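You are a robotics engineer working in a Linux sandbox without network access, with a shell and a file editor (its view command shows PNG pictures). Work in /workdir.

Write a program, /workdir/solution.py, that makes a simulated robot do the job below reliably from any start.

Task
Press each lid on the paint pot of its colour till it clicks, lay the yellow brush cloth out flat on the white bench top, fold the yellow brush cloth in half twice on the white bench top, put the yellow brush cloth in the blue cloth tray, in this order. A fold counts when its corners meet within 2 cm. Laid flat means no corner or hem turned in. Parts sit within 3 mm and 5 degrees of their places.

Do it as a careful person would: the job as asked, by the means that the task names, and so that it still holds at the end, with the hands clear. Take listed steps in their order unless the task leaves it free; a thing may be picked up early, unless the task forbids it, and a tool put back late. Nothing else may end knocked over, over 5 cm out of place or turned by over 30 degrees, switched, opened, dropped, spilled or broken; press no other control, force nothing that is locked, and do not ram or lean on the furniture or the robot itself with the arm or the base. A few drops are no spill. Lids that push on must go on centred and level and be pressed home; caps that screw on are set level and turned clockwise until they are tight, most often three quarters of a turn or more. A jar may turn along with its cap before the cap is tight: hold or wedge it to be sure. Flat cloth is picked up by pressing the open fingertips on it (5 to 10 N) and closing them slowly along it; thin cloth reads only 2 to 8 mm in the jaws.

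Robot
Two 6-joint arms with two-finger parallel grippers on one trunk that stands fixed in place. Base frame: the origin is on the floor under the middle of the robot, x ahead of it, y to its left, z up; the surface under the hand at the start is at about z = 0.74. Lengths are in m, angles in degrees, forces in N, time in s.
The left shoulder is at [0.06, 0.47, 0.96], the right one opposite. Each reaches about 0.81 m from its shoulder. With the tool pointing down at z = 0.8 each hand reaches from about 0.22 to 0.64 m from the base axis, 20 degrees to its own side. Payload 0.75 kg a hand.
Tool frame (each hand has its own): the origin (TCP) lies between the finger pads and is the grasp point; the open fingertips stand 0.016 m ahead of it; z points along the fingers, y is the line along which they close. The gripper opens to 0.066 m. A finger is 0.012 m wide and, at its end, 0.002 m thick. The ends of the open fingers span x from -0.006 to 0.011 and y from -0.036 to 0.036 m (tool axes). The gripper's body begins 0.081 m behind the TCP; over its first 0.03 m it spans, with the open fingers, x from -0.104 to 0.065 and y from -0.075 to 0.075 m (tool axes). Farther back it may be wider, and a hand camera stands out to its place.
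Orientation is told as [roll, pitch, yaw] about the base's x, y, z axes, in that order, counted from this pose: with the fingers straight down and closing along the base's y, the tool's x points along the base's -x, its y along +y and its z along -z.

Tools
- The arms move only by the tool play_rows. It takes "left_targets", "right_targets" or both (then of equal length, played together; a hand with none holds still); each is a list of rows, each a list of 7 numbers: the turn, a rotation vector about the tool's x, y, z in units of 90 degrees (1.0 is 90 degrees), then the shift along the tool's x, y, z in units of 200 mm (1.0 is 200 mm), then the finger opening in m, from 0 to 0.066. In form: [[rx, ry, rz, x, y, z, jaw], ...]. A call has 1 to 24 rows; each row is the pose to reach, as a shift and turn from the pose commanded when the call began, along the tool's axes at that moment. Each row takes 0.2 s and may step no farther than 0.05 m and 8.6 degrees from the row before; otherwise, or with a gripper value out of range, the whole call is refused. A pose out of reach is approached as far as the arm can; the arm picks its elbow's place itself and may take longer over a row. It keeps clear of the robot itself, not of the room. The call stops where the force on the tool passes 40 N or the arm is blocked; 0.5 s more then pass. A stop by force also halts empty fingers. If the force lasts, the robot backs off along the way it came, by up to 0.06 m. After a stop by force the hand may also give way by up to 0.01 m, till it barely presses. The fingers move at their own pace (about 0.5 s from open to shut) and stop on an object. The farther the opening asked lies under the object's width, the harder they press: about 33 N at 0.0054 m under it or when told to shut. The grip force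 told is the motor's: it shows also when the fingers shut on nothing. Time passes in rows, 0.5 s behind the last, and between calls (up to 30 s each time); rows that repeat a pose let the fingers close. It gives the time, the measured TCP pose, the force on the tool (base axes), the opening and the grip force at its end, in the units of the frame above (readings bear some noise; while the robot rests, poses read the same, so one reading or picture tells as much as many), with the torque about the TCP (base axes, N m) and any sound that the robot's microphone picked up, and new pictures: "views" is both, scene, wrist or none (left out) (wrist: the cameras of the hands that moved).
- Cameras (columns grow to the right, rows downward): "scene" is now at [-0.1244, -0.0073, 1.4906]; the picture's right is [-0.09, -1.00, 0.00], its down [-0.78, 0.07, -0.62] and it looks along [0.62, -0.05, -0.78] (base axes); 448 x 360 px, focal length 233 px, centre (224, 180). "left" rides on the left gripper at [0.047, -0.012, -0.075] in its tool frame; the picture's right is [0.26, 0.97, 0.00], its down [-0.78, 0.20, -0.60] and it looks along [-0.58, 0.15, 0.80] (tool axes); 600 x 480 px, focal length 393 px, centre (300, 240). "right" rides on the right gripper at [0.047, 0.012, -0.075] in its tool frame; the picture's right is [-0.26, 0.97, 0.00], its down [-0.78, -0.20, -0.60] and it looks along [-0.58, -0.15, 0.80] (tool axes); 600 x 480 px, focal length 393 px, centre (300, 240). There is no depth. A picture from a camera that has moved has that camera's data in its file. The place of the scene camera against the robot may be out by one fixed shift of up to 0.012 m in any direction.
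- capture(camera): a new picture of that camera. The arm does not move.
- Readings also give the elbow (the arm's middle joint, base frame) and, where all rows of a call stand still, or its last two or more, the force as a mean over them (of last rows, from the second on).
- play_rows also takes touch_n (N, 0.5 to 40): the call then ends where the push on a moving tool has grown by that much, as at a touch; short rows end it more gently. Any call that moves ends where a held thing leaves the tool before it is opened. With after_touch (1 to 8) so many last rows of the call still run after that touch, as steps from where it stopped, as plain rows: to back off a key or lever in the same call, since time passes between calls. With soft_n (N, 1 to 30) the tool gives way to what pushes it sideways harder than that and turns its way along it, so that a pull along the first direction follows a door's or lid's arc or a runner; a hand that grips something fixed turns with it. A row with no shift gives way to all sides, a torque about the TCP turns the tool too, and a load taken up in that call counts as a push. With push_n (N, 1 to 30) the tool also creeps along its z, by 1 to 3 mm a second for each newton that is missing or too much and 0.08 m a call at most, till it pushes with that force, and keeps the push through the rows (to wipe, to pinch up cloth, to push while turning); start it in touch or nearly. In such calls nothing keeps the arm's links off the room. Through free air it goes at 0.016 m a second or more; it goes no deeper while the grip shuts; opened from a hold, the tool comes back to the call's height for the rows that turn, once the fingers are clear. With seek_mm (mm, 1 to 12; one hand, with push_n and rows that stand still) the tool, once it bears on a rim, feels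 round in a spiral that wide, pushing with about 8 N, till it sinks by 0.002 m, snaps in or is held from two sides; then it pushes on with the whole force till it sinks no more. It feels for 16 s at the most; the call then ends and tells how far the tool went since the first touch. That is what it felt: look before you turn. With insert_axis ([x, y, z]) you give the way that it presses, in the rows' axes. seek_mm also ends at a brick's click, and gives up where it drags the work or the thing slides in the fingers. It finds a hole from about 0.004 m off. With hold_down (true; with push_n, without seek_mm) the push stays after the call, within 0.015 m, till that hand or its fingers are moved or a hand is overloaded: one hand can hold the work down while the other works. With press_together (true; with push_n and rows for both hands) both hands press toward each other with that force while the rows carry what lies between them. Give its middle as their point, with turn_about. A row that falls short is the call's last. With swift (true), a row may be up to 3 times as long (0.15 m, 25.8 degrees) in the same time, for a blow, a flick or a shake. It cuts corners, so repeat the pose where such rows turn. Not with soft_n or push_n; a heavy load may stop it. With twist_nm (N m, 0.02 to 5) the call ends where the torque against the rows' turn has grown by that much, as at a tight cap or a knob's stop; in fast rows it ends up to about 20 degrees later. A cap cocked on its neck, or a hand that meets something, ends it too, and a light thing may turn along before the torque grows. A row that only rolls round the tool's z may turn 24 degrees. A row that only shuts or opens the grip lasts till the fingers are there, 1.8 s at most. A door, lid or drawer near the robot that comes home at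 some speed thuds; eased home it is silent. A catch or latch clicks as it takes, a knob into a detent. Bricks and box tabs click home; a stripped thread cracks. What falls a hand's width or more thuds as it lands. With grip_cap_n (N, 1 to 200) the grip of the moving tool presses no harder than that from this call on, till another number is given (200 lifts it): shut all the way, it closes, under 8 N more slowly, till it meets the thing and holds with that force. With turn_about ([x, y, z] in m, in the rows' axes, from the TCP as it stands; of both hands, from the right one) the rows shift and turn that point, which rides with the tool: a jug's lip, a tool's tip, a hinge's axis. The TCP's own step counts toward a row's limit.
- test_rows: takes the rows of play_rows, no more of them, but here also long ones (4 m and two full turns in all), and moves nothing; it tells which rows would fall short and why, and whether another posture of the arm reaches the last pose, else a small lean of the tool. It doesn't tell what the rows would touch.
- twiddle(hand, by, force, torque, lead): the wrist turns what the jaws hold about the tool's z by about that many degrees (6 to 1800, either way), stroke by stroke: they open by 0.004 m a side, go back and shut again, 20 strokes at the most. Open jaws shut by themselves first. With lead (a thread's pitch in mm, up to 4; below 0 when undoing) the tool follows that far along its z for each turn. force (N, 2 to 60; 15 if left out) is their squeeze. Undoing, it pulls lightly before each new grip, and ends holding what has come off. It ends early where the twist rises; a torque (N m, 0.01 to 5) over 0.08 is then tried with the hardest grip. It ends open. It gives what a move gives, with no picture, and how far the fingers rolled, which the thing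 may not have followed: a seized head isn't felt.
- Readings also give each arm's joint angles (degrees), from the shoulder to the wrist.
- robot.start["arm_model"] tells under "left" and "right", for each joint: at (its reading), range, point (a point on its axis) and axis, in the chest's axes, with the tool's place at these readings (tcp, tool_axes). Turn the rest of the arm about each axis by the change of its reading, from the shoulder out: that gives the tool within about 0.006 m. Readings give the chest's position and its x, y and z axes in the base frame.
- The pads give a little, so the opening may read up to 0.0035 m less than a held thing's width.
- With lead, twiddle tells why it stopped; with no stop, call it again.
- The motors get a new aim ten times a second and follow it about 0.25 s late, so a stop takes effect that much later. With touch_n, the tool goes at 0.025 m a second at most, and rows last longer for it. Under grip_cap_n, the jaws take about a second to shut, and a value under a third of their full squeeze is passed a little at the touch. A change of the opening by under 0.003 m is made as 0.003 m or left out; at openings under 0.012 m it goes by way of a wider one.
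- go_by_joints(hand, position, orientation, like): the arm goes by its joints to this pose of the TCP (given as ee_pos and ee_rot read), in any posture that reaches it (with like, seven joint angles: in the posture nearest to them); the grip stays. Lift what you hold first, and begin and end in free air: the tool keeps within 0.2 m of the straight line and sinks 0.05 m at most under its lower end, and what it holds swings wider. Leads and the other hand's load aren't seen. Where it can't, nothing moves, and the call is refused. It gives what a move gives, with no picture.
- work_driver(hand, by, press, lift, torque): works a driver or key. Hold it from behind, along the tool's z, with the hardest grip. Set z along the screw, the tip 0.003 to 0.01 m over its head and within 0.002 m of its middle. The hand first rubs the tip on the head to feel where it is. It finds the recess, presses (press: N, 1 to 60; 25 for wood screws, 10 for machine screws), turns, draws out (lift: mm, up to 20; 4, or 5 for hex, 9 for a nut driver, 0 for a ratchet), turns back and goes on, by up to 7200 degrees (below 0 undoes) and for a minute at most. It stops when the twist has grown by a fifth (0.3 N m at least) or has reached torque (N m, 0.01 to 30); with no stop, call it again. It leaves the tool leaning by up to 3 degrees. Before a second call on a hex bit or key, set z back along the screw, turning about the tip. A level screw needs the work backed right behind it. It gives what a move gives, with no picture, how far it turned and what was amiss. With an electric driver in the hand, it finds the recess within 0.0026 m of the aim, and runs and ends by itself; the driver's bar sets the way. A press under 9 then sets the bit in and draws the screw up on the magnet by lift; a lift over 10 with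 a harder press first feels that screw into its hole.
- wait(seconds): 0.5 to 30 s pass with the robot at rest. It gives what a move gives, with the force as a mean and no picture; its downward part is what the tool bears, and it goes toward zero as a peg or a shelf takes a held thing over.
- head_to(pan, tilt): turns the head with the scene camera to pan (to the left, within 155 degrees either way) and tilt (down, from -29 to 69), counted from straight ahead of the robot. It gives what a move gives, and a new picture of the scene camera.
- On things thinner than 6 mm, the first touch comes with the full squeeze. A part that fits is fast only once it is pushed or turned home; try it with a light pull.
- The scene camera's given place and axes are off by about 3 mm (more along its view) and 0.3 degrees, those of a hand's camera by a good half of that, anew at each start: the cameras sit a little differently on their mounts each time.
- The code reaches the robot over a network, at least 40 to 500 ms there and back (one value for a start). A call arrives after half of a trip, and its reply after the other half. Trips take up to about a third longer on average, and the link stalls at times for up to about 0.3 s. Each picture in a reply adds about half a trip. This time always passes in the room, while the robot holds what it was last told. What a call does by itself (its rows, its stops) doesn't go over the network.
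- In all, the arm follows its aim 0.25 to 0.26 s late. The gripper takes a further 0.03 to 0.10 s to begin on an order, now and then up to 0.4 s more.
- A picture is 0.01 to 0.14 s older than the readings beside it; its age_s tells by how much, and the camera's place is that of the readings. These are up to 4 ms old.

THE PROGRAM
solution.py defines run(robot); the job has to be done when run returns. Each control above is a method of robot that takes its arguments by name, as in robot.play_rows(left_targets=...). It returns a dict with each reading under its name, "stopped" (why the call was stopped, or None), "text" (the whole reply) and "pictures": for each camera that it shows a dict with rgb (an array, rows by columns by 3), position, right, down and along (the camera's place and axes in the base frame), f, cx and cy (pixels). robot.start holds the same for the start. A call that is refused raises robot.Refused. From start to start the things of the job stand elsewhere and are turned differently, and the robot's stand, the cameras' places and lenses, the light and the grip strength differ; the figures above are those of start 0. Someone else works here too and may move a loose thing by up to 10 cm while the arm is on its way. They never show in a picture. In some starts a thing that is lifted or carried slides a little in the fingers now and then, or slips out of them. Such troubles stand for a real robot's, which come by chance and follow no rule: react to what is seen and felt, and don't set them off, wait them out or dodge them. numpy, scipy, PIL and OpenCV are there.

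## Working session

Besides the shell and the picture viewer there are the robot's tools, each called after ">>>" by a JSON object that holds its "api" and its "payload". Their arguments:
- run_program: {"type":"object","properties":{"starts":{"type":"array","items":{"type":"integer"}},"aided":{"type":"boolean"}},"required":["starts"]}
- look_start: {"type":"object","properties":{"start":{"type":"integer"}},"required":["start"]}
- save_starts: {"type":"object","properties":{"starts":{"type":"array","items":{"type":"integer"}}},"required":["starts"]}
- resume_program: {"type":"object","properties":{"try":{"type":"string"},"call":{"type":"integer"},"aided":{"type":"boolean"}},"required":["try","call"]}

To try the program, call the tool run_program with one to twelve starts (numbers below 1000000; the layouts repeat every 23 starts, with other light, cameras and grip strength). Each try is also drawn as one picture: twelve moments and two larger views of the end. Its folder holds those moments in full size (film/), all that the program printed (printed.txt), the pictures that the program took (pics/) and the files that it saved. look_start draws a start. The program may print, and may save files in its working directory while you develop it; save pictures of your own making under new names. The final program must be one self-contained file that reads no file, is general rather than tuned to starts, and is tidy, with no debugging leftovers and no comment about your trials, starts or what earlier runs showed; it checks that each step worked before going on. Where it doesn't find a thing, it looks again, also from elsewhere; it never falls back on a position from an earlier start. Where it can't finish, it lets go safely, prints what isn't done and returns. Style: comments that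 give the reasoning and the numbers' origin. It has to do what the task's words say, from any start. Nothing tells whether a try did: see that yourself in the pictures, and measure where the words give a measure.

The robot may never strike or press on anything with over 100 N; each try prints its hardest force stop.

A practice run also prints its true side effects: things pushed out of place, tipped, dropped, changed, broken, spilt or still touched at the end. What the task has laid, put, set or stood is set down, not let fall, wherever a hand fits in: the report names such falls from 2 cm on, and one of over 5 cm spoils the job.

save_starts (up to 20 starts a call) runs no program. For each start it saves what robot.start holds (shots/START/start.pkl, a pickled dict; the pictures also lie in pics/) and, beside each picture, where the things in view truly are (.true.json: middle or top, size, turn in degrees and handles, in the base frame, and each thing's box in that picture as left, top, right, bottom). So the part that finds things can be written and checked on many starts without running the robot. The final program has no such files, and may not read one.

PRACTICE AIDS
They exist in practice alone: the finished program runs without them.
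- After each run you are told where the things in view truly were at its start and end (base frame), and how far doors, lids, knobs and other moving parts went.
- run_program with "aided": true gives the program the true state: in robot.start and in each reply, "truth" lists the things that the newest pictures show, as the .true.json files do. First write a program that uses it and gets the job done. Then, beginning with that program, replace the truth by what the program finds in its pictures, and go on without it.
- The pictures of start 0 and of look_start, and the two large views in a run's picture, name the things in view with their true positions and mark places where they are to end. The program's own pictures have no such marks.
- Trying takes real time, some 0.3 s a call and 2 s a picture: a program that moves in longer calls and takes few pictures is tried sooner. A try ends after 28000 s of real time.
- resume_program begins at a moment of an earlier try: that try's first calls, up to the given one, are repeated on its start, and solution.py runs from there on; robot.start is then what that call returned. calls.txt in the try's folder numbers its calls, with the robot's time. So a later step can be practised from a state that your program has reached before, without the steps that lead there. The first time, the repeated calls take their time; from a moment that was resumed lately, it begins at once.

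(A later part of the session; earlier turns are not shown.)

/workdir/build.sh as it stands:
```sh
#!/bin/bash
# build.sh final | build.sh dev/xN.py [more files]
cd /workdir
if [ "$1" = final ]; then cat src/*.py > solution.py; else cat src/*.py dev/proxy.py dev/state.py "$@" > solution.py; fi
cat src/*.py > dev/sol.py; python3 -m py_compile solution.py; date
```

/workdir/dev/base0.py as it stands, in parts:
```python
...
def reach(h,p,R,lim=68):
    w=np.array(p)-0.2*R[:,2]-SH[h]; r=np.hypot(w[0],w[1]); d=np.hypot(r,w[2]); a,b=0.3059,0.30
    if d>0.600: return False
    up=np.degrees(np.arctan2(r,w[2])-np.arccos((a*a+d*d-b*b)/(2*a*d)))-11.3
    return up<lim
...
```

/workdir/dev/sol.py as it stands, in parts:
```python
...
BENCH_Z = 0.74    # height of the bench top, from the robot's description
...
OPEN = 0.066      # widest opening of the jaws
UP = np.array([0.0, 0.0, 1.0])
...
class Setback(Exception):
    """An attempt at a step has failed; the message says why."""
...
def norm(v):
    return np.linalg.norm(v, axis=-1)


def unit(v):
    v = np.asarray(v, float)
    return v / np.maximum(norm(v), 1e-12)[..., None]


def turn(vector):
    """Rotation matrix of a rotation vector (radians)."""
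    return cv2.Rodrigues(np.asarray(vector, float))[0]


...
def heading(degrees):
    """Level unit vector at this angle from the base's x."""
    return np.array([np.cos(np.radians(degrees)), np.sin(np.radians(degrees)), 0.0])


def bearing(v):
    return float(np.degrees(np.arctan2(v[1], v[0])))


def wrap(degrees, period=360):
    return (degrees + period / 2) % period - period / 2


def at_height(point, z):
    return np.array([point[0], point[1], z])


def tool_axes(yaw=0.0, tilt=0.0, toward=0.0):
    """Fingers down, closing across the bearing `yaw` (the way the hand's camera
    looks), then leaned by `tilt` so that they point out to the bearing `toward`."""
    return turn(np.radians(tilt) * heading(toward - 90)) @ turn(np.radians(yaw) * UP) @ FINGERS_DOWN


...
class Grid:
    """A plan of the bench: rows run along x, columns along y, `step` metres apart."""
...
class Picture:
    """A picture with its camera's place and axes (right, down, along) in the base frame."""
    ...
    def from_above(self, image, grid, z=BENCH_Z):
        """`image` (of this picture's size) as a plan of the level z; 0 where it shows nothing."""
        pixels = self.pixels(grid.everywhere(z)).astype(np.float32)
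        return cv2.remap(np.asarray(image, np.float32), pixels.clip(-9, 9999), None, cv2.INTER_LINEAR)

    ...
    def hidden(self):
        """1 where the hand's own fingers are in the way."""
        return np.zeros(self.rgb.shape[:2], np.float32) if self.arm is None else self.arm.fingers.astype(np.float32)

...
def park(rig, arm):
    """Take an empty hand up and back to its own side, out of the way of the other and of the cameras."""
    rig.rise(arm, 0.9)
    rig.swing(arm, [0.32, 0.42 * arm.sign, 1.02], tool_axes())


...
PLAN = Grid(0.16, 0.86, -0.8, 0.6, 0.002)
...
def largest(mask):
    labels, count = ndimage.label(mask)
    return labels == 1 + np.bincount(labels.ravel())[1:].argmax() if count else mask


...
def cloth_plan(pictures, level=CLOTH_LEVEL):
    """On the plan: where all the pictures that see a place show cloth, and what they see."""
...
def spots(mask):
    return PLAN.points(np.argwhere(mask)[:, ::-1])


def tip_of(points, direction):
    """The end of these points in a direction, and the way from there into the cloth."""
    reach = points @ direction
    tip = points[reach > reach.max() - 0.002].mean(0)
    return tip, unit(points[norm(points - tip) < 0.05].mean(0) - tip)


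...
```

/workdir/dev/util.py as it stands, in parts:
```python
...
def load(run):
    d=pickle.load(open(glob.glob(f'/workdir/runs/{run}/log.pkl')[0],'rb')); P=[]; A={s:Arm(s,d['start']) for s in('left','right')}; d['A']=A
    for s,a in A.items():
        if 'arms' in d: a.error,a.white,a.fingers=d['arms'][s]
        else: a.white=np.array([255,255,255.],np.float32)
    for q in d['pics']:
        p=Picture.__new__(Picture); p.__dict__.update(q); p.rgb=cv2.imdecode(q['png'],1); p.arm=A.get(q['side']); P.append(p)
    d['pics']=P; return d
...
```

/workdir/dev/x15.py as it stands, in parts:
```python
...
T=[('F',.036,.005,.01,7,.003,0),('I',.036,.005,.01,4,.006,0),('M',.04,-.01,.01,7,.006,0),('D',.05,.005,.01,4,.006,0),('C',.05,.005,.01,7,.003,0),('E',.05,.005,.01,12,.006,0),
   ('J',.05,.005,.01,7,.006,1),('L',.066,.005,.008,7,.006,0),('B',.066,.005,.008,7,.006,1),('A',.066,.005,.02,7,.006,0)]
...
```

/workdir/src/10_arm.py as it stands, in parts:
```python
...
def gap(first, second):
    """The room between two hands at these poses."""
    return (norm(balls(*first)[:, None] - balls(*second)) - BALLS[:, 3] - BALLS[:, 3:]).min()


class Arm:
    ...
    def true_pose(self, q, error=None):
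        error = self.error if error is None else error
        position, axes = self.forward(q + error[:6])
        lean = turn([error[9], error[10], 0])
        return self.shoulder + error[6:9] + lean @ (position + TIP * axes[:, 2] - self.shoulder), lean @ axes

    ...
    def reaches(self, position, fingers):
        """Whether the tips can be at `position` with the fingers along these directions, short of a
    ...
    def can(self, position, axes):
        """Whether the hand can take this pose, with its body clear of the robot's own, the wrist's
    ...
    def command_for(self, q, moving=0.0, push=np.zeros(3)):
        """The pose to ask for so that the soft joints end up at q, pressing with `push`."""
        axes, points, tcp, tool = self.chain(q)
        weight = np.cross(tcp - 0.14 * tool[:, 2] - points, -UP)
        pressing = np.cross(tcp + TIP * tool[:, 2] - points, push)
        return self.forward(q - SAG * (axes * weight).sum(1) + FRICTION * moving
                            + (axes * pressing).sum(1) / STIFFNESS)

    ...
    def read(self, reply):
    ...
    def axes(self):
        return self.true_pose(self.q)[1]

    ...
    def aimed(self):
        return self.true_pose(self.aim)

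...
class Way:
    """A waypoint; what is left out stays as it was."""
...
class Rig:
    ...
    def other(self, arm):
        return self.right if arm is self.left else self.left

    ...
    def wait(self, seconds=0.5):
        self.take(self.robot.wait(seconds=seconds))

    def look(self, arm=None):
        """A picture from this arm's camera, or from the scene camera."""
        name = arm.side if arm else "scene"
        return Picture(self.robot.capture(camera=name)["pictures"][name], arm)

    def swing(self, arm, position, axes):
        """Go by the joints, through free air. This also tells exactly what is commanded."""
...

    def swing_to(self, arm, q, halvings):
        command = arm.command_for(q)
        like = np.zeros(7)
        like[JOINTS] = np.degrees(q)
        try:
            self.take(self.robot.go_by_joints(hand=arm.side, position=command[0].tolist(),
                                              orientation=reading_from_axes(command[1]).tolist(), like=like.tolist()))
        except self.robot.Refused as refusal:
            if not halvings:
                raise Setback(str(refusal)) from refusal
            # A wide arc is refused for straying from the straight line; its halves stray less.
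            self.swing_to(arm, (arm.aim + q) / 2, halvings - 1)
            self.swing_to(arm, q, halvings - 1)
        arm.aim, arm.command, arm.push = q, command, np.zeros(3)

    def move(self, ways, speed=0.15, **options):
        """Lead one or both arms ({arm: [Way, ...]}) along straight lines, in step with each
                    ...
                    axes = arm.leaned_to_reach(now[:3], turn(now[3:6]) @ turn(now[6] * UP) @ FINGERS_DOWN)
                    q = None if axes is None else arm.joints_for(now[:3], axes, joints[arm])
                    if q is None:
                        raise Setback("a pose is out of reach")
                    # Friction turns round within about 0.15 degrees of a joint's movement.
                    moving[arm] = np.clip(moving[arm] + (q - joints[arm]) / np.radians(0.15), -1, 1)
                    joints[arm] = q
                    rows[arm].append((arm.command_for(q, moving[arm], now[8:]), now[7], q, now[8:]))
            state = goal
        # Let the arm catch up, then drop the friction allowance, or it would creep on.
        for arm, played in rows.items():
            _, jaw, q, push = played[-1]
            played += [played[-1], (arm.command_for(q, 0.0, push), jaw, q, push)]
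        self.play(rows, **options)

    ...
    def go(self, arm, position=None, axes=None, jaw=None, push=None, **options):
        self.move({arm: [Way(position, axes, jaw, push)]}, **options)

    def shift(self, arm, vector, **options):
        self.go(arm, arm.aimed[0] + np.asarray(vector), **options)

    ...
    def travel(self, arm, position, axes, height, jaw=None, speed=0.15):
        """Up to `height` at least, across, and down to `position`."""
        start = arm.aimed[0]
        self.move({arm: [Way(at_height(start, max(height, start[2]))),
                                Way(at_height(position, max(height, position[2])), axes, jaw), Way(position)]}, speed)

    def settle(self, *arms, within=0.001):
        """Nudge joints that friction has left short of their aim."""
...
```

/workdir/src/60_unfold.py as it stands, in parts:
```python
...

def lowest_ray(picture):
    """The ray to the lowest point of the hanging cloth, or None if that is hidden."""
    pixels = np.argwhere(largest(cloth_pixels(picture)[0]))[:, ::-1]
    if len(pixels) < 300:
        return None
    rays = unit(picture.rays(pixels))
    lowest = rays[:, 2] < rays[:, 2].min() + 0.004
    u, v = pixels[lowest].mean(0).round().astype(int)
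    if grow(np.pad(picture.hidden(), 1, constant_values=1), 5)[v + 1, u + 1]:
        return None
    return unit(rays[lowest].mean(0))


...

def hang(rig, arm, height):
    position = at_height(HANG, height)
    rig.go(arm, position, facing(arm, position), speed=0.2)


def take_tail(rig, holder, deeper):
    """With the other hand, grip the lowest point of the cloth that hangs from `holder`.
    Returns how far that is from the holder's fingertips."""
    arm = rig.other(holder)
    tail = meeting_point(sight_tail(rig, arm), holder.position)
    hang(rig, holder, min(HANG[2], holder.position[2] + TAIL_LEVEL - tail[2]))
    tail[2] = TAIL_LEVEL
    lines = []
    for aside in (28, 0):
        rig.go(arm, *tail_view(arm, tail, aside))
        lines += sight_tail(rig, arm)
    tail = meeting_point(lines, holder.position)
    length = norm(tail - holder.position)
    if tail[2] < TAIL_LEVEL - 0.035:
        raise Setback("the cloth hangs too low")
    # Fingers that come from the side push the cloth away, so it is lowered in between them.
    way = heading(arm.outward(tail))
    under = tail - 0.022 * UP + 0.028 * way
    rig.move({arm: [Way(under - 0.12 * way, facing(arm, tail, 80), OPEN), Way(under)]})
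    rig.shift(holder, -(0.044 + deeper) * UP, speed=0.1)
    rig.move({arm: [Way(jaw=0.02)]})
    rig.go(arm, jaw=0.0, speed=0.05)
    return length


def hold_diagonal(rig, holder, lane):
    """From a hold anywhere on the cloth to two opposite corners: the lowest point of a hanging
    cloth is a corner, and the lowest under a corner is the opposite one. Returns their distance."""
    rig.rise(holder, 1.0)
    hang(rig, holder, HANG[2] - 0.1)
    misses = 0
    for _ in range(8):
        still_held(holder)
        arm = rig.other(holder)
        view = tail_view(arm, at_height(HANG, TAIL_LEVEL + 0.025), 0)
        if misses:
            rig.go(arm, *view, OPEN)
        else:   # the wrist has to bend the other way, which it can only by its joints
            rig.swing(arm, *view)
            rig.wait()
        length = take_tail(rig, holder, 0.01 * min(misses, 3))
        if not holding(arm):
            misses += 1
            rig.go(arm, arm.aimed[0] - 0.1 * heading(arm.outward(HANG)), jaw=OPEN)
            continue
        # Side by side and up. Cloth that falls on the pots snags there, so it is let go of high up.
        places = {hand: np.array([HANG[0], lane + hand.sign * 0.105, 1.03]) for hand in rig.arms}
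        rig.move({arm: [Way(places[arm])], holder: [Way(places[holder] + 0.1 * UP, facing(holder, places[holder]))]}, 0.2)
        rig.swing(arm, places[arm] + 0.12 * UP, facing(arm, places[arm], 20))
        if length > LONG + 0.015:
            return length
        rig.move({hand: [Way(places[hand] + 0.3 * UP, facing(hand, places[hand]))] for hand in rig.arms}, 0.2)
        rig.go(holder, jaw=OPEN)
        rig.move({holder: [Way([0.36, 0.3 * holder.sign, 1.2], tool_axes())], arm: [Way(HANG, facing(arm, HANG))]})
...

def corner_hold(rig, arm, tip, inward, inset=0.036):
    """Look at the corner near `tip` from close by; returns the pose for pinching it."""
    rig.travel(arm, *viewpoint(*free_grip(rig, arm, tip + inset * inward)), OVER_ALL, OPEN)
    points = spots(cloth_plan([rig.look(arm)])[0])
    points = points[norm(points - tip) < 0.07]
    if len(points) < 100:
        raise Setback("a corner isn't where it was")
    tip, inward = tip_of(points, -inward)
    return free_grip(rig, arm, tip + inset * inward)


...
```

View /workdir/dev/a.png

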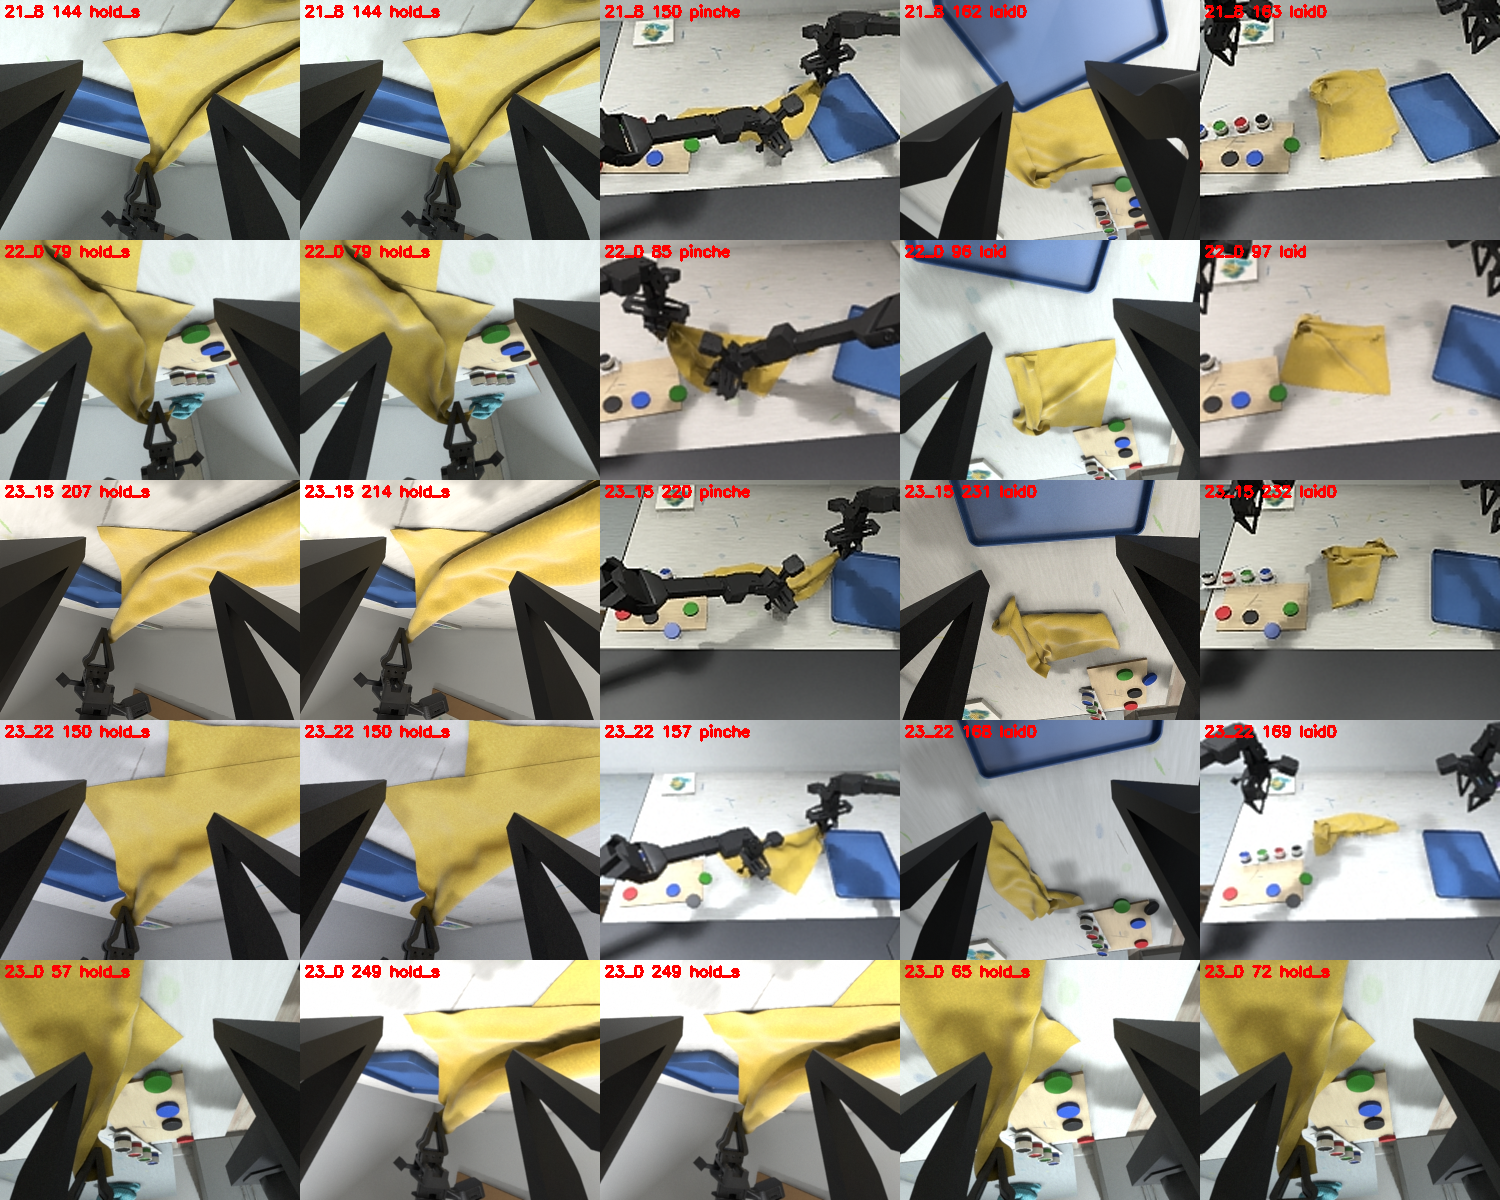

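```bash
cd /workdir; cp -r src dev/src_ctx5; cat dev/fake.py dev/trace.py; python3 - <<'E'
import re
s=open('src/10_arm.py').read()
s=s.replace('''    def swing_to(self, arm, q, halvings):
        command = arm.command_for(q)
''','''    def keep_apart(self, paths):
        """The robot lets its hands run into each other, so their paths ({arm: joints}) are checked here."""
        steps = max(map(len, paths.values()))
        poses = [[arm.aimed] + [arm.true_pose(q) for q in paths[arm]] if arm in paths else [arm.aimed] * (steps + 1)
                 for arm in self.arms]
        gaps = [gap(*pair) for pair in zip(*poses)]
        if min(gaps) < min(0.004, gaps[0] - 0.002):
            raise Setback("the hands would touch each other")

    def swing_to(self, arm, q, halvings):
        self.keep_apart({arm: np.linspace(arm.aim, q, 20)})
        command = arm.command_for(q)
''')
s=s.replace('''            state = goal
        # Let the arm catch up''','''            state = goal
        self.keep_apart({arm: [row[2] for row in played] for arm, played in rows.items()})
        # Let the arm catch up''')
open('src/10_arm.py','w').write(s)
E
./build.sh final; cd dev; python3 - <<'E'
from util import *
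d=load('023_start2'); A=d['A']; P=d['pics']
def fakepic(arm,pos,axes):
    p0=[p for p in P if p.side==arm.side][0]
    p=Picture.__new__(Picture); p.__dict__.update(p0.__dict__); p.__dict__.pop('known',None)
    p.position=pos+axes@(p0.tool.T@(p0.position-p0.tip)); p.axes=axes@p0.tool.T@p0.axes; return p
G=Grid(.2,.68,-.27,.11,.01); res=[]
for z in(1.0,1.05,1.1):
 for x in(.34,.38,.42,.46):
  for dy in(.14,.18,.22,.26,.3):
   for yaw in(50,70,90,110):
    for tilt in(-20,-10,0):
     seen=[];ok=True
     for a in A.values():
        pos=np.array([x,-.08+a.sign*dy,z]); ax=tool_axes(-a.sign*yaw,tilt,-a.sign*yaw)
        if not a.reaches(pos,ax[:,2]): ok=False;break
        p=fakepic(a,pos,ax); seen.append(p.from_above(1-p.hidden(),G)>.99)
     if ok: res.append(((seen[0]|seen[1]).mean().round(3),(seen[0]&seen[1]).mean().round(2),z,x,dy,yaw,tilt))
for z in(1.0,1.05,1.1): print([tuple(map(float,r)) for r in sorted([r for r in res if r[2]==z],reverse=True)[:5]])
E
```

```text
from util import *
def fake(run='020_start2',quiet=False):
    d=load(run)
    class F:
        Refused=Exception
        start=d['start']
    rig=Rig(F())
    for a in rig.arms: a.error=d['A'][a.side].error
    def play(rows,**k):
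        for a,r in rows.items():
            a.command,a.jaw,a.aim,a.push=r[-1]; a.q=a.aim; a.width=.002
            print(a.side,len(r),'minpitch %.0f'%min(np.degrees(x[2][4]) for x in r),a.position.round(3),'lean %.0f'%np.degrees(norm(lean_and_yaw(a.axes)[0])),end=' | ')
        print('gap %.3f'%gap(rig.left.aimed,rig.right.aimed))
    rig.play=play; rig.wait=lambda *a:0
    return rig
def short(r):
    if isinstance(r,Round): return '<%s top %s tilt %.0f s%.2f>'%('lid' if r.shape is LID else 'pot',fmt(r.top),r.tilt,r.score)
    if isinstance(r,dict): return '{'+' '.join('%s:%s'%(getattr(k,'side',k),short(v)) for k,v in r.items())+'}'
    if isinstance(r,(tuple,list)): return '('+' '.join(short(x) for x in r[:8])+')'
    if isinstance(r,np.ndarray) and r.size>12: return 'arr'
    if isinstance(r,Arm): return r.side
    if isinstance(r,Picture): return 'pic%d'%r.n
    s=fmt(r); return '.' if s.startswith('<') else s
def trace(names,args=False):
    for name in names.split():
        def wrapf(f,name=name):
            def g(*a,**k):
                old=PX.__dict__.get('tag',''); PX.tag=name
                if args: say(name+'<-',short(a[1:]))
                r=f(*a,**k); PX.tag=old; say(name,'->',short(r)); return r
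            return g
        globals()[name]=wrapf(globals()[name])
def truth_line(*names):
    try:
        RIG[0].look(); say('TRUTH',*[(n,PX.truth[n]['centre'],PX.truth[n].get('tilt')) for n in names if n in PX.truth])
    except Exception as e: say('no truth',e)
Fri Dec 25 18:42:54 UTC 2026
[(0.982, 0.71, 1.0, 0.38, 0.3, 90.0, -10.0), (0.973, 0.71, 1.0, 0.34, 0.3, 90.0, -10.0), (0.959, 0.65, 1.0, 0.38, 0.3, 90.0, 0.0), (0.956, 0.63, 1.0, 0.42, 0.18, 110.0, 0.0), (0.953, 0.64, 1.0, 0.38, 0.26, 90.0, -10.0)]
[(0.988, 0.74, 1.05, 0.38, 0.3, 90.0, -10.0), (0.982, 0.74, 1.05, 0.34, 0.3, 90.0, -10.0), (0.975, 0.66, 1.05, 0.42, 0.22, 110.0, 0.0), (0.966, 0.68, 1.05, 0.38, 0.26, 90.0, -10.0), (0.964, 0.66, 1.05, 0.38, 0.22, 110.0, 0.0)]
[(0.995, 0.71, 1.1, 0.38, 0.22, 110.0, 0.0), (0.992, 0.78, 1.1, 0.38, 0.3, 90.0, -10.0), (0.991, 0.77, 1.1, 0.34, 0.3, 90.0, -10.0), (0.974, 0.68, 1.1, 0.34, 0.22, 110.0, 0.0), (0.97, 0.74, 1.1, 0.34, 0.26, 90.0, -10.0)]
```

```bash
cd /workdir; cat > src/55_hold.py <<'E'


# ---------------------------------------------------------------- handling cloth

LONG, SHORT = 0.39, 0.295   # the cloth's sides
OVER_ALL = 0.83             # fingertips at this height clear the pots and the heaped cloth
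AHEAD, LEFT = heading(0), heading(90)


def facing(arm, point, lean=0.0, aside=0.0):
    """Tool axes with fingers and camera turned outward, toward `point`."""
    way = arm.outward(point) + aside
    return tool_axes(way, lean, way)


def side_on(arm, inward=15.0, ahead=0.0):
    """Closing along x, so that the jaws lie in the plane of a cloth that hangs between the hands.
    The fingers lean toward the other hand, and then away from the robot."""
    return turn(-np.radians(ahead) * LEFT) @ tool_axes(-90 * arm.sign, inward, -90 * arm.sign)


def on_bench(point, axes):
    """Fingertip position at which the lowest edge of the leaning fingertips touches `point`."""
    edge = np.interp(-axes[2, 0], [-0.1, 0.1], [-0.006, 0.011])
    return at_height(point, BENCH_Z + 0.001) - edge * axes[:, 0]


def grips(arm, point, yaws, leans=(0, 5, 10, -10, 15, -15, 20, -20, 25, 30, 35, 40, 45)):
    """The poses for pinching at `point`, the most upright first. The hand leans only about
    its closing line, so that both fingertips touch."""
    for lean, yaw in itertools.product(leans, yaws):
        axes = tool_axes(yaw, lean, yaw)
        if arm.can(on_bench(point, axes), axes):
            yield on_bench(point, axes), axes


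def first(poses):
    for pose in poses:
        return pose
    raise Setback("the cloth is out of reach")


def grip_along(arm, point, closing, **options):
    """The pose that closes along this direction at `point`, with the camera looking outward."""
    outward = arm.outward(point)
    return first(grips(arm, point, [outward + wrap(bearing(closing) + 90 - outward, 180)], **options))


def holding(arm):
    """Shut on nothing the jaws read 0; one layer reads 1 mm or more."""
    return arm.jaw == 0 and arm.width > 0.0005


def still_held(*arms):
    if not all(map(holding, arms)):
        raise Setback("the cloth isn't in the fingers")


def hover(rig, holds, jaw):
    """Bring the fingertips just over the poses {arm: (position, axes)}."""
    rig.move({arm: [Way(at_height(arm.aimed[0], max(arm.aimed[0][2], OVER_ALL))),
                    Way(at_height(position, OVER_ALL), axes, jaw), Way(position + 0.02 * UP)]
              for arm, (position, axes) in holds.items()})
    rig.settle(*holds)


def pinch(rig, holds, slides=None, force=7.0):
    """Press the open fingertips on the cloth and shut them slowly. This cloth is too stiff to buckle
    over less than about 5 cm, so the jaws open fully. Meanwhile a hand may slide by half the opening,
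    so that one finger stands still and the cloth behind it stays as it lies."""
    hover(rig, holds, OPEN)
    rig.move({arm: [Way(position), Way(push=-force * UP)] for arm, (position, _) in holds.items()}, speed=0.04)
    ends = {arm: position + (slides[arm] * OPEN / 2 if slides else 0) for arm, (position, _) in holds.items()}
    rig.move({arm: [Way(ends[arm], jaw=0.0)] for arm in holds}, speed=0.04)
    rig.move({arm: [Way(push=0 * UP), Way(ends[arm] + 0.015 * UP)] for arm in holds}, speed=0.05)


def drag(rig, strokes, force=5.0):
    """Slide the cloth under shut fingertips, which grip it better than the bench does.
    strokes is {arm: (from, to)}."""
    ways = {}
    for arm, (start, end) in strokes.items():
        yaws = arm.outward((start + end) / 2) + np.array([0, 30, -30, 60, -60, 90, -90])
        axes = first(axes for _, axes in grips(arm, start, yaws) if arm.can(on_bench(end, axes), axes))
        ways[arm] = on_bench(start, axes), axes, on_bench(end, axes)
    hover(rig, {arm: way[:2] for arm, way in ways.items()}, 0.004)
    rig.move({arm: [Way(start), Way(push=-force * UP), Way(end), Way(push=0 * UP), Way(end + 0.02 * UP)]
              for arm, (start, _, end) in ways.items()}, speed=0.05)


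def abreast(rig, *stations, inward=15.0, ahead=0.0, **options):
    """Lead the hands side by side through stations of (middle, distance apart along y)."""
    rig.move({arm: [Way(np.array(middle) + arm.sign * apart / 2 * LEFT, side_on(arm, inward, ahead))
                    for middle, apart in stations] for arm in rig.arms}, **options)


def descent(start, end, height):
    """Points of a path for laying a cloth that hangs by this height. It bulges (a superellipse of
    power 1.4), so that the part on the bench is drawn taut."""
    return [at_height(start + (end - start) * max(1 - share ** 1.4, 0) ** (1 / 1.4), BENCH_Z + share * height)
            for share in (1.08, 1, 0.95, 0.85, 0.7, 0.5, 0.3, 0.15)]


def lift_off(rig, *arms, jaw=0.03):
    """Open, and draw the fingers back along their own length."""
    rig.move({arm: [Way(jaw=jaw), Way(arm.aimed[0] - 0.05 * arm.aimed[1][:, 2])] for arm in arms}, speed=0.08)
    rig.move({arm: [Way(at_height(arm.aimed[0], max(arm.aimed[0][2], 0.88)), jaw=OPEN)] for arm in arms})
E
python3 - <<'E'
s=open('/workdir/src/60_unfold.py').read()
a=s.index('def lowest_ray'); b=s.index('def corner_hold')
mid=s[a:b]
mid=mid.replace('''def hang(rig, arm, height):
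    position = at_height(HANG, height)
    rig.go(arm, position, facing(arm, position), speed=0.2)
''','''def hang(rig, arm, height, twist=0.0):
    position = at_height(HANG, height)
    rig.go(arm, position, facing(arm, position, 0, twist), speed=0.2)
''')
mid=mid.replace('def take_tail(rig, holder, deeper):','def take_tail(rig, holder, deeper, twist):')
mid=mid.replace("hang(rig, holder, min(HANG[2], holder.position[2] + TAIL_LEVEL - tail[2]))","hang(rig, holder, min(HANG[2], holder.position[2] + TAIL_LEVEL - tail[2]), twist)")
mid=mid.replace('''        length = take_tail(rig, holder, 0.01 * min(misses, 3))
        if not holding(arm):
            misses += 1
            rig.go(arm, arm.aimed[0] - 0.1 * heading(arm.outward(HANG)), jaw=OPEN)
            continue
''','''        # A tip that has escaped the fingers once is offered to them turned, and deeper.
        length = take_tail(rig, holder, 0.008 * min(misses, 3), holder.sign * (0, 55, -45, 25)[misses % 4])
        if not holding(arm):
            misses += 1
            rig.go(arm, arm.aimed[0] - 0.1 * heading(arm.outward(HANG)), jaw=OPEN)
            rig.shift(holder, 0.05 * UP)
            continue
''').replace('for _ in range(8):','for _ in range(10):')
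head='''

# ---------------------------------------------------------------- from a heap to the corners of a short side

TAIL_LEVEL = 0.89                      # a level hand at this height clears the pots
HANG = np.array([0.45, -0.03, 1.37])   # both hands reach under this, and the cloth hangs free


def pick_up(rig, outline):
    """Pinch the cloth where it is widest. Returns the arm that holds it."""
    point = outline.points[outline.depth[outline.mask].argmax()]
    arm = rig.left if point[1] > 0.05 else rig.right
    park(rig, rig.other(arm))
    pinch(rig, {arm: first(grips(arm, point, arm.outward(point) + np.array([0, 30, -30, 60, -60])))})
    still_held(arm)
    return arm


'''
tail='''def shake(rig, middle, apart, give):
    slack, taut = (middle, apart - give), (middle, apart)
    abreast(rig, taut, inward=25)
    abreast(rig, slack, taut, slack, taut, inward=25, speed=0.7, swift=True)


def flap_grip(arm, tip, inward):
    """The pose that closes along a corner's diagonal, the outer finger on its very tip."""
    point = tip + (OPEN / 2 + 0.004) * inward
    outward = arm.outward(point)
    yaw = outward + wrap(bearing(inward) + 90 - outward, 180)
    return first(grips(arm, point, yaw + np.array([0, 15, -15])))


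def hold_short_side(rig, length, lane):
    """From the diagonal to the two ends of a short side. The other two corners hang from the
    stretched diagonal as flaps; each shares a short side with the hand that is nearer to it."""
    shake(rig, [0.4, lane, 1.06], length + 0.02, 0.2)
    abreast(rig, ([0.27, lane, 1.01], length + 0.01), ([0.5, lane, 0.84], length + 0.01), inward=25)
    still_held(*rig.arms)
    tip, inward = tip_of(spots(largest(cloth_plan([rig.look()])[0])), -AHEAD)
    arm = max(rig.arms, key=lambda arm: norm(arm.position - tip))
    keeper = rig.other(arm)
    # The corner that is let go of goes away from the flap, so as not to fall on it.
    rig.shift(arm, 0.06 * AHEAD - 0.06 * arm.sign * LEFT - 0.02 * UP)
    lift_off(rig, arm, jaw=OPEN)
    rig.go(keeper, axes=side_on(keeper, 35))
    for _ in range(3):
        position, axes = flap_grip(arm, tip, inward)
        rig.travel(arm, position - 0.15 * axes[:, 2] + 0.05 * axes[:, 0], axes, OVER_ALL, OPEN)
        points = spots(cloth_plan([rig.look(arm)])[0])
        points = points[norm(points - tip) < 0.08]
        if len(points) < 100:
            raise Setback("a corner isn't where it was")
        tip, inward = tip_of(points, -inward)
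        pinch(rig, {arm: flap_grip(arm, tip, inward)})
        if holding(arm):
            break
    still_held(*rig.arms)
'''
open('/workdir/src/60_unfold.py','w').write(head+mid+tail)
E
cat > src/70_flat.py <<'E'


# ---------------------------------------------------------------- laying the cloth flat

BENCH_EDGE = 0.21
NEAR_EDGE = 0.245   # where the cloth's near edge is laid


class Corner:
    """A corner of the outline, from lines fitted to the two edges that meet in it."""

    def __init__(self, outline, outward):
        self.tip = tip_of(outline.points, outward)[0] + 0.002 * outward
        away = outline.border - self.tip
        near = (norm(away) > 0.012) & (norm(away) < 0.06)
        normals, offsets, self.rough = [], [], 0.0
        for side in (1, -1):
            points = outline.border[near & (side * np.cross(outward, away)[:, 2] > 0), :2]
            if len(points) < 8:
                self.angle, self.cut, self.clean = 0.0, 1.0, False
                return
            normal = np.linalg.svd(points - points.mean(0))[2][1]
            normals.append(normal * np.sign(normal @ outward[:2]))
            offsets.append((points @ normals[-1]).mean() + PLAN.step / 2)
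            self.rough = max(self.rough, (points @ normal).std())
        self.angle = 180 - np.degrees(np.arccos(normals[0] @ normals[1]))
        self.point = at_height(np.linalg.lstsq(normals, offsets, rcond=0.1)[0], BENCH_Z)
        self.cut = norm(self.point - self.tip)
        self.clean = abs(self.angle - 90) < 14 and self.rough < 0.0016 and self.cut < 0.009


class Outline:
    """The cloth as it lies, from above."""

    def __init__(self, mask):
        self.mask = ndimage.binary_fill_holes(largest(mask))
        self.points = spots(self.mask)
        if len(self.points) < 500:
            raise Setback("the cloth isn't seen")
        self.depth = ndimage.distance_transform_edt(self.mask) * PLAN.step
        self.border = spots(self.mask & (self.depth < 1.2 * PLAN.step))
        self.area = len(self.points) * PLAN.step ** 2
        box = cv2.boxPoints(cv2.minAreaRect(self.points[:, :2].astype(np.float32)))
        self.yaw = wrap(bearing(box[1] - box[0]), 90)
        self.ahead, self.across = heading(self.yaw), heading(self.yaw + 90)
        self.size = np.array([np.ptp(self.points @ way) for way in (self.ahead, self.across)]) + PLAN.step
        # Keys are (end, side): near -1 or far 1, right -1 or left 1.
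        self.corners = {(end, side): Corner(self, unit(end * self.ahead + side * self.across))
                        for end in (-1, 1) for side in (1, -1)}

    def corner(self, end, side):
        corner = self.corners[end, side]
        return corner.point if corner.clean else corner.tip

    def clean_end(self, end):
        """Whether the near or far end is a whole short side with both its corners."""
        length = norm(self.corner(end, 1) - self.corner(end, -1))
        return self.corners[end, 1].clean and self.corners[end, -1].clean and abs(length - SHORT) < 0.025

    def is_flat(self):
        return self.clean_end(1) and self.clean_end(-1) and self.area > 0.95 * LONG * SHORT


def look_at_cloth(rig, lane):
    """Each hand's fingers hide a part that the other sees; the scene camera fills in the rest."""
    rig.move({arm: [Way(at_height(arm.aimed[0], max(arm.aimed[0][2], 0.9)), jaw=OPEN)] for arm in rig.arms})
    for arm in rig.arms:
        rig.swing(arm, [0.38, lane + arm.sign * 0.3, 1.04], side_on(arm, -10))
    rig.wait()
    mask, seen = cloth_plan([rig.look(arm) for arm in rig.arms])
    return Outline(mask | (cloth_plan([rig.look()])[0] & ~seen))


def hang_out(rig, lane, apart):
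    """Lift the held end till the cloth hangs free, and shake down what lies over the held edge."""
    abreast(rig, ([0.36, lane, 0.98], apart - 0.04), speed=0.2)
    shake(rig, [0.36, lane, 1.2], apart, 0.11)
    still_held(*rig.arms)


def lay(rig, lane, apart, start, end, length):
    """Lower the hanging cloth so that it meets the bench at x = start and trails behind the hands."""
    path = descent(np.array([start, lane, 0]), np.array([end, lane, 0]), length)
    abreast(rig, (path[0], apart))
    rig.wait(1)
    abreast(rig, *[(point, apart) for point in path[1:]], speed=0.12)


def turn_round(rig, lane, apart):
    """Lay the cloth with the held end away from the robot, so that the free end comes within reach."""
    hang_out(rig, lane, apart)
    path = descent(np.array([0.24, lane, 0]), np.array([0.65, lane, 0]), LONG - 0.02)
    abreast(rig, (path[0], apart))
    rig.wait(1)
    abreast(rig, *[(point, apart) for point in path[1:-1]], ([0.59, lane, 0.79], apart))
    lift_off(rig, *rig.arms)


DIAGONAL = [0.0]


def hem_ways(outline):
    """For each hand, the way from the cloth out over the near edge."""
    out = np.cross(UP, unit(outline.corner(-1, 1) - outline.corner(-1, -1)))
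    return {side: turn(-side * np.radians(DIAGONAL[0]) * UP) @ out for side in (1, -1)}


def hem_centre(corner, side, out):
    """The middle of the open jaws when the outer finger is just on the corner."""
    if DIAGONAL[0]:
        return corner - (OPEN / 2 + 0.006) * out
    return corner - (OPEN / 2 + 0.003) * out + side * 0.014 * np.cross(UP, out)


def relay(rig, outline, lane):
    """Take the near corners and lay the cloth from far to near."""
    ways = hem_ways(outline)
    holds = {arm: grip_along(arm, hem_centre(outline.corner(-1, arm.sign), arm.sign, ways[arm.sign]), ways[arm.sign])
             for arm in rig.arms}
    pinch(rig, holds, {arm: -ways[arm.sign] for arm in rig.arms})
    still_held(*rig.arms)
    apart = norm(rig.left.aimed[0] - rig.right.aimed[0])
    abreast(rig, ([0.36, lane, 0.98], apart), ([0.45, lane, 1.17], apart), speed=0.2)
    ways = {arm: turn(-arm.sign * np.radians(DIAGONAL[0]) * UP) @ -AHEAD for arm in rig.arms}
    near = NEAR_EDGE + 0.02 * bool(DIAGONAL[0])
    opened = {arm: grip_along(arm, hem_centre(np.array([near, lane + arm.sign * SHORT / 2, 0]), arm.sign, way), way)
              for arm, way in ways.items()}
    shut = {arm: opened[arm][0] - ways[arm] * OPEN / 2 for arm in rig.arms}
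    for arm in rig.arms:
        shut[arm][1] = lane + arm.sign * apart / 2
    lay(rig, lane, apart, 0.675, shut[rig.left][0], LONG - 0.05)
    still_held(*rig.arms)
    # The reverse of the pinch: the outer finger draws the hem out again.
    rig.move({arm: [Way(shut[arm], opened[arm][1]), Way(push=-RELEASE[0] * UP), Way(shut[arm] + ways[arm] * OPEN / 2, jaw=OPEN),
                    Way(push=0 * UP), Way(shut[arm] + ways[arm] * OPEN / 2 + 0.04 * UP)] for arm in rig.arms}, speed=0.04)


RELEASE = [3.0]


def iron(rig, outline, lane):
    """Slide the near end over the bench's edge, where it hangs out straight, and draw it back."""
    half = SHORT / 2 - 0.035
    middle = (outline.corner(1, 1) + outline.corner(1, -1))[1] / 2
    far = (outline.corner(1, 1) + outline.corner(1, -1))[0] / 2
    while far > 0.49:
        step = min(0.09, far - 0.47)
        drag(rig, {arm: (np.array([0.23 + step, middle + arm.sign * half, 0]), np.array([0.23, middle + arm.sign * half, 0]))
                   for arm in rig.arms})
        far -= step
    draw_back(rig, look_at_cloth(rig, lane), lane)


def draw_back(rig, outline, lane):
    """Draw the cloth by its far corners to its place in the lane."""
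    along = unit(outline.corner(1, 1) - outline.corner(1, -1))
    back = np.cross(UP, along)
    apart = norm(outline.corner(1, 1) - outline.corner(1, -1)) - 0.04 + 0.006
    drag(rig, {arm: (outline.corner(1, arm.sign) + 0.035 * back - arm.sign * 0.02 * along,
                     np.array([NEAR_EDGE + LONG - 0.035, lane + arm.sign * apart / 2, 0])) for arm in rig.arms})
E
cat > src/80_fold.py <<'E'


# ---------------------------------------------------------------- folding
# A pinched corner stays rumpled, and an edge that trails comes out straight. So the hands pinch the
# cloth on the line of the fold, lift it till the halves hang side by side, and lay them down.

FOLD_EDGE = 0.3   # the hands, leaning away from the robot, let go of a fold at this x


def lay_folded(rig, lane, apart, half):
    abreast(rig, ([FOLD_EDGE + half + 0.04, lane, BENCH_Z + half + 0.02], apart))
    still_held(*rig.arms)
    lay(rig, lane, apart, FOLD_EDGE + half + 0.04, FOLD_EDGE, half - 0.02)
    abreast(rig, ([FOLD_EDGE, lane, BENCH_Z + 0.012], apart), ahead=18, speed=0.06)
    still_held(*rig.arms)
    lift_off(rig, *rig.arms)


def fold_across(rig, outline, lane):
    """The first fold, which halves the long sides."""
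    middles = {arm: (outline.corner(-1, arm.sign) + outline.corner(1, arm.sign)) / 2 for arm in rig.arms}
    line = unit(middles[rig.left] - middles[rig.right])
    pinch(rig, {arm: grip_along(arm, middles[arm] - arm.sign * 0.018 * line, np.cross(line, UP)) for arm in rig.arms})
    still_held(*rig.arms)
    apart = norm(rig.left.aimed[0] - rig.right.aimed[0])
    rig.move({arm: [Way(at_height(arm.aimed[0], BENCH_Z + LONG / 2 + 0.02))] for arm in rig.arms}, speed=0.1)
    lay_folded(rig, lane, apart, LONG / 2)


def fold_along(rig, outline, lane):
    """The second fold. The left hand takes the near end of its line and the right hand the far one,
    leaning apart; in the air they turn it by a quarter, to be side by side again."""
    ends = {rig.left: -1, rig.right: 1}
    middles = {arm: (outline.corner(end, 1) + outline.corner(end, -1)) / 2 for arm, end in ends.items()}
    line = unit(middles[rig.right] - middles[rig.left])
    holds = {arm: first(grips(arm, middles[arm] - end * 0.025 * line, [bearing(line)],
                              (20, 25, 30, 15) if end < 0 else (-10, -5, 0))) for arm, end in ends.items()}
    # One after the other, or they would meet on the way.
    for arm, (position, axes) in holds.items():
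        rig.go(arm, at_height(position, 0.88), axes)
    pinch(rig, holds)
    still_held(*rig.arms)
    near, far = rig.left.aimed[0], rig.right.aimed[0]
    middle, apart = at_height((near + far) / 2, BENCH_Z + SHORT / 2 + 0.02), norm(far - near)
    ways = {arm: [Way(at_height(arm.aimed[0], middle[2]))] for arm in rig.arms}
    for share in np.linspace(0, 1, 5)[1:]:
        yaw = bearing(line) * (1 - share) - 90 * share
        for arm, end in ends.items():
            ways[arm].append(Way(middle + end * apart / 2 * heading(yaw), tool_axes(yaw, 20 if end < 0 else -10, yaw)))
    rig.move(ways, speed=0.1)
    return apart
E
echo
```

```text
(no output)
```

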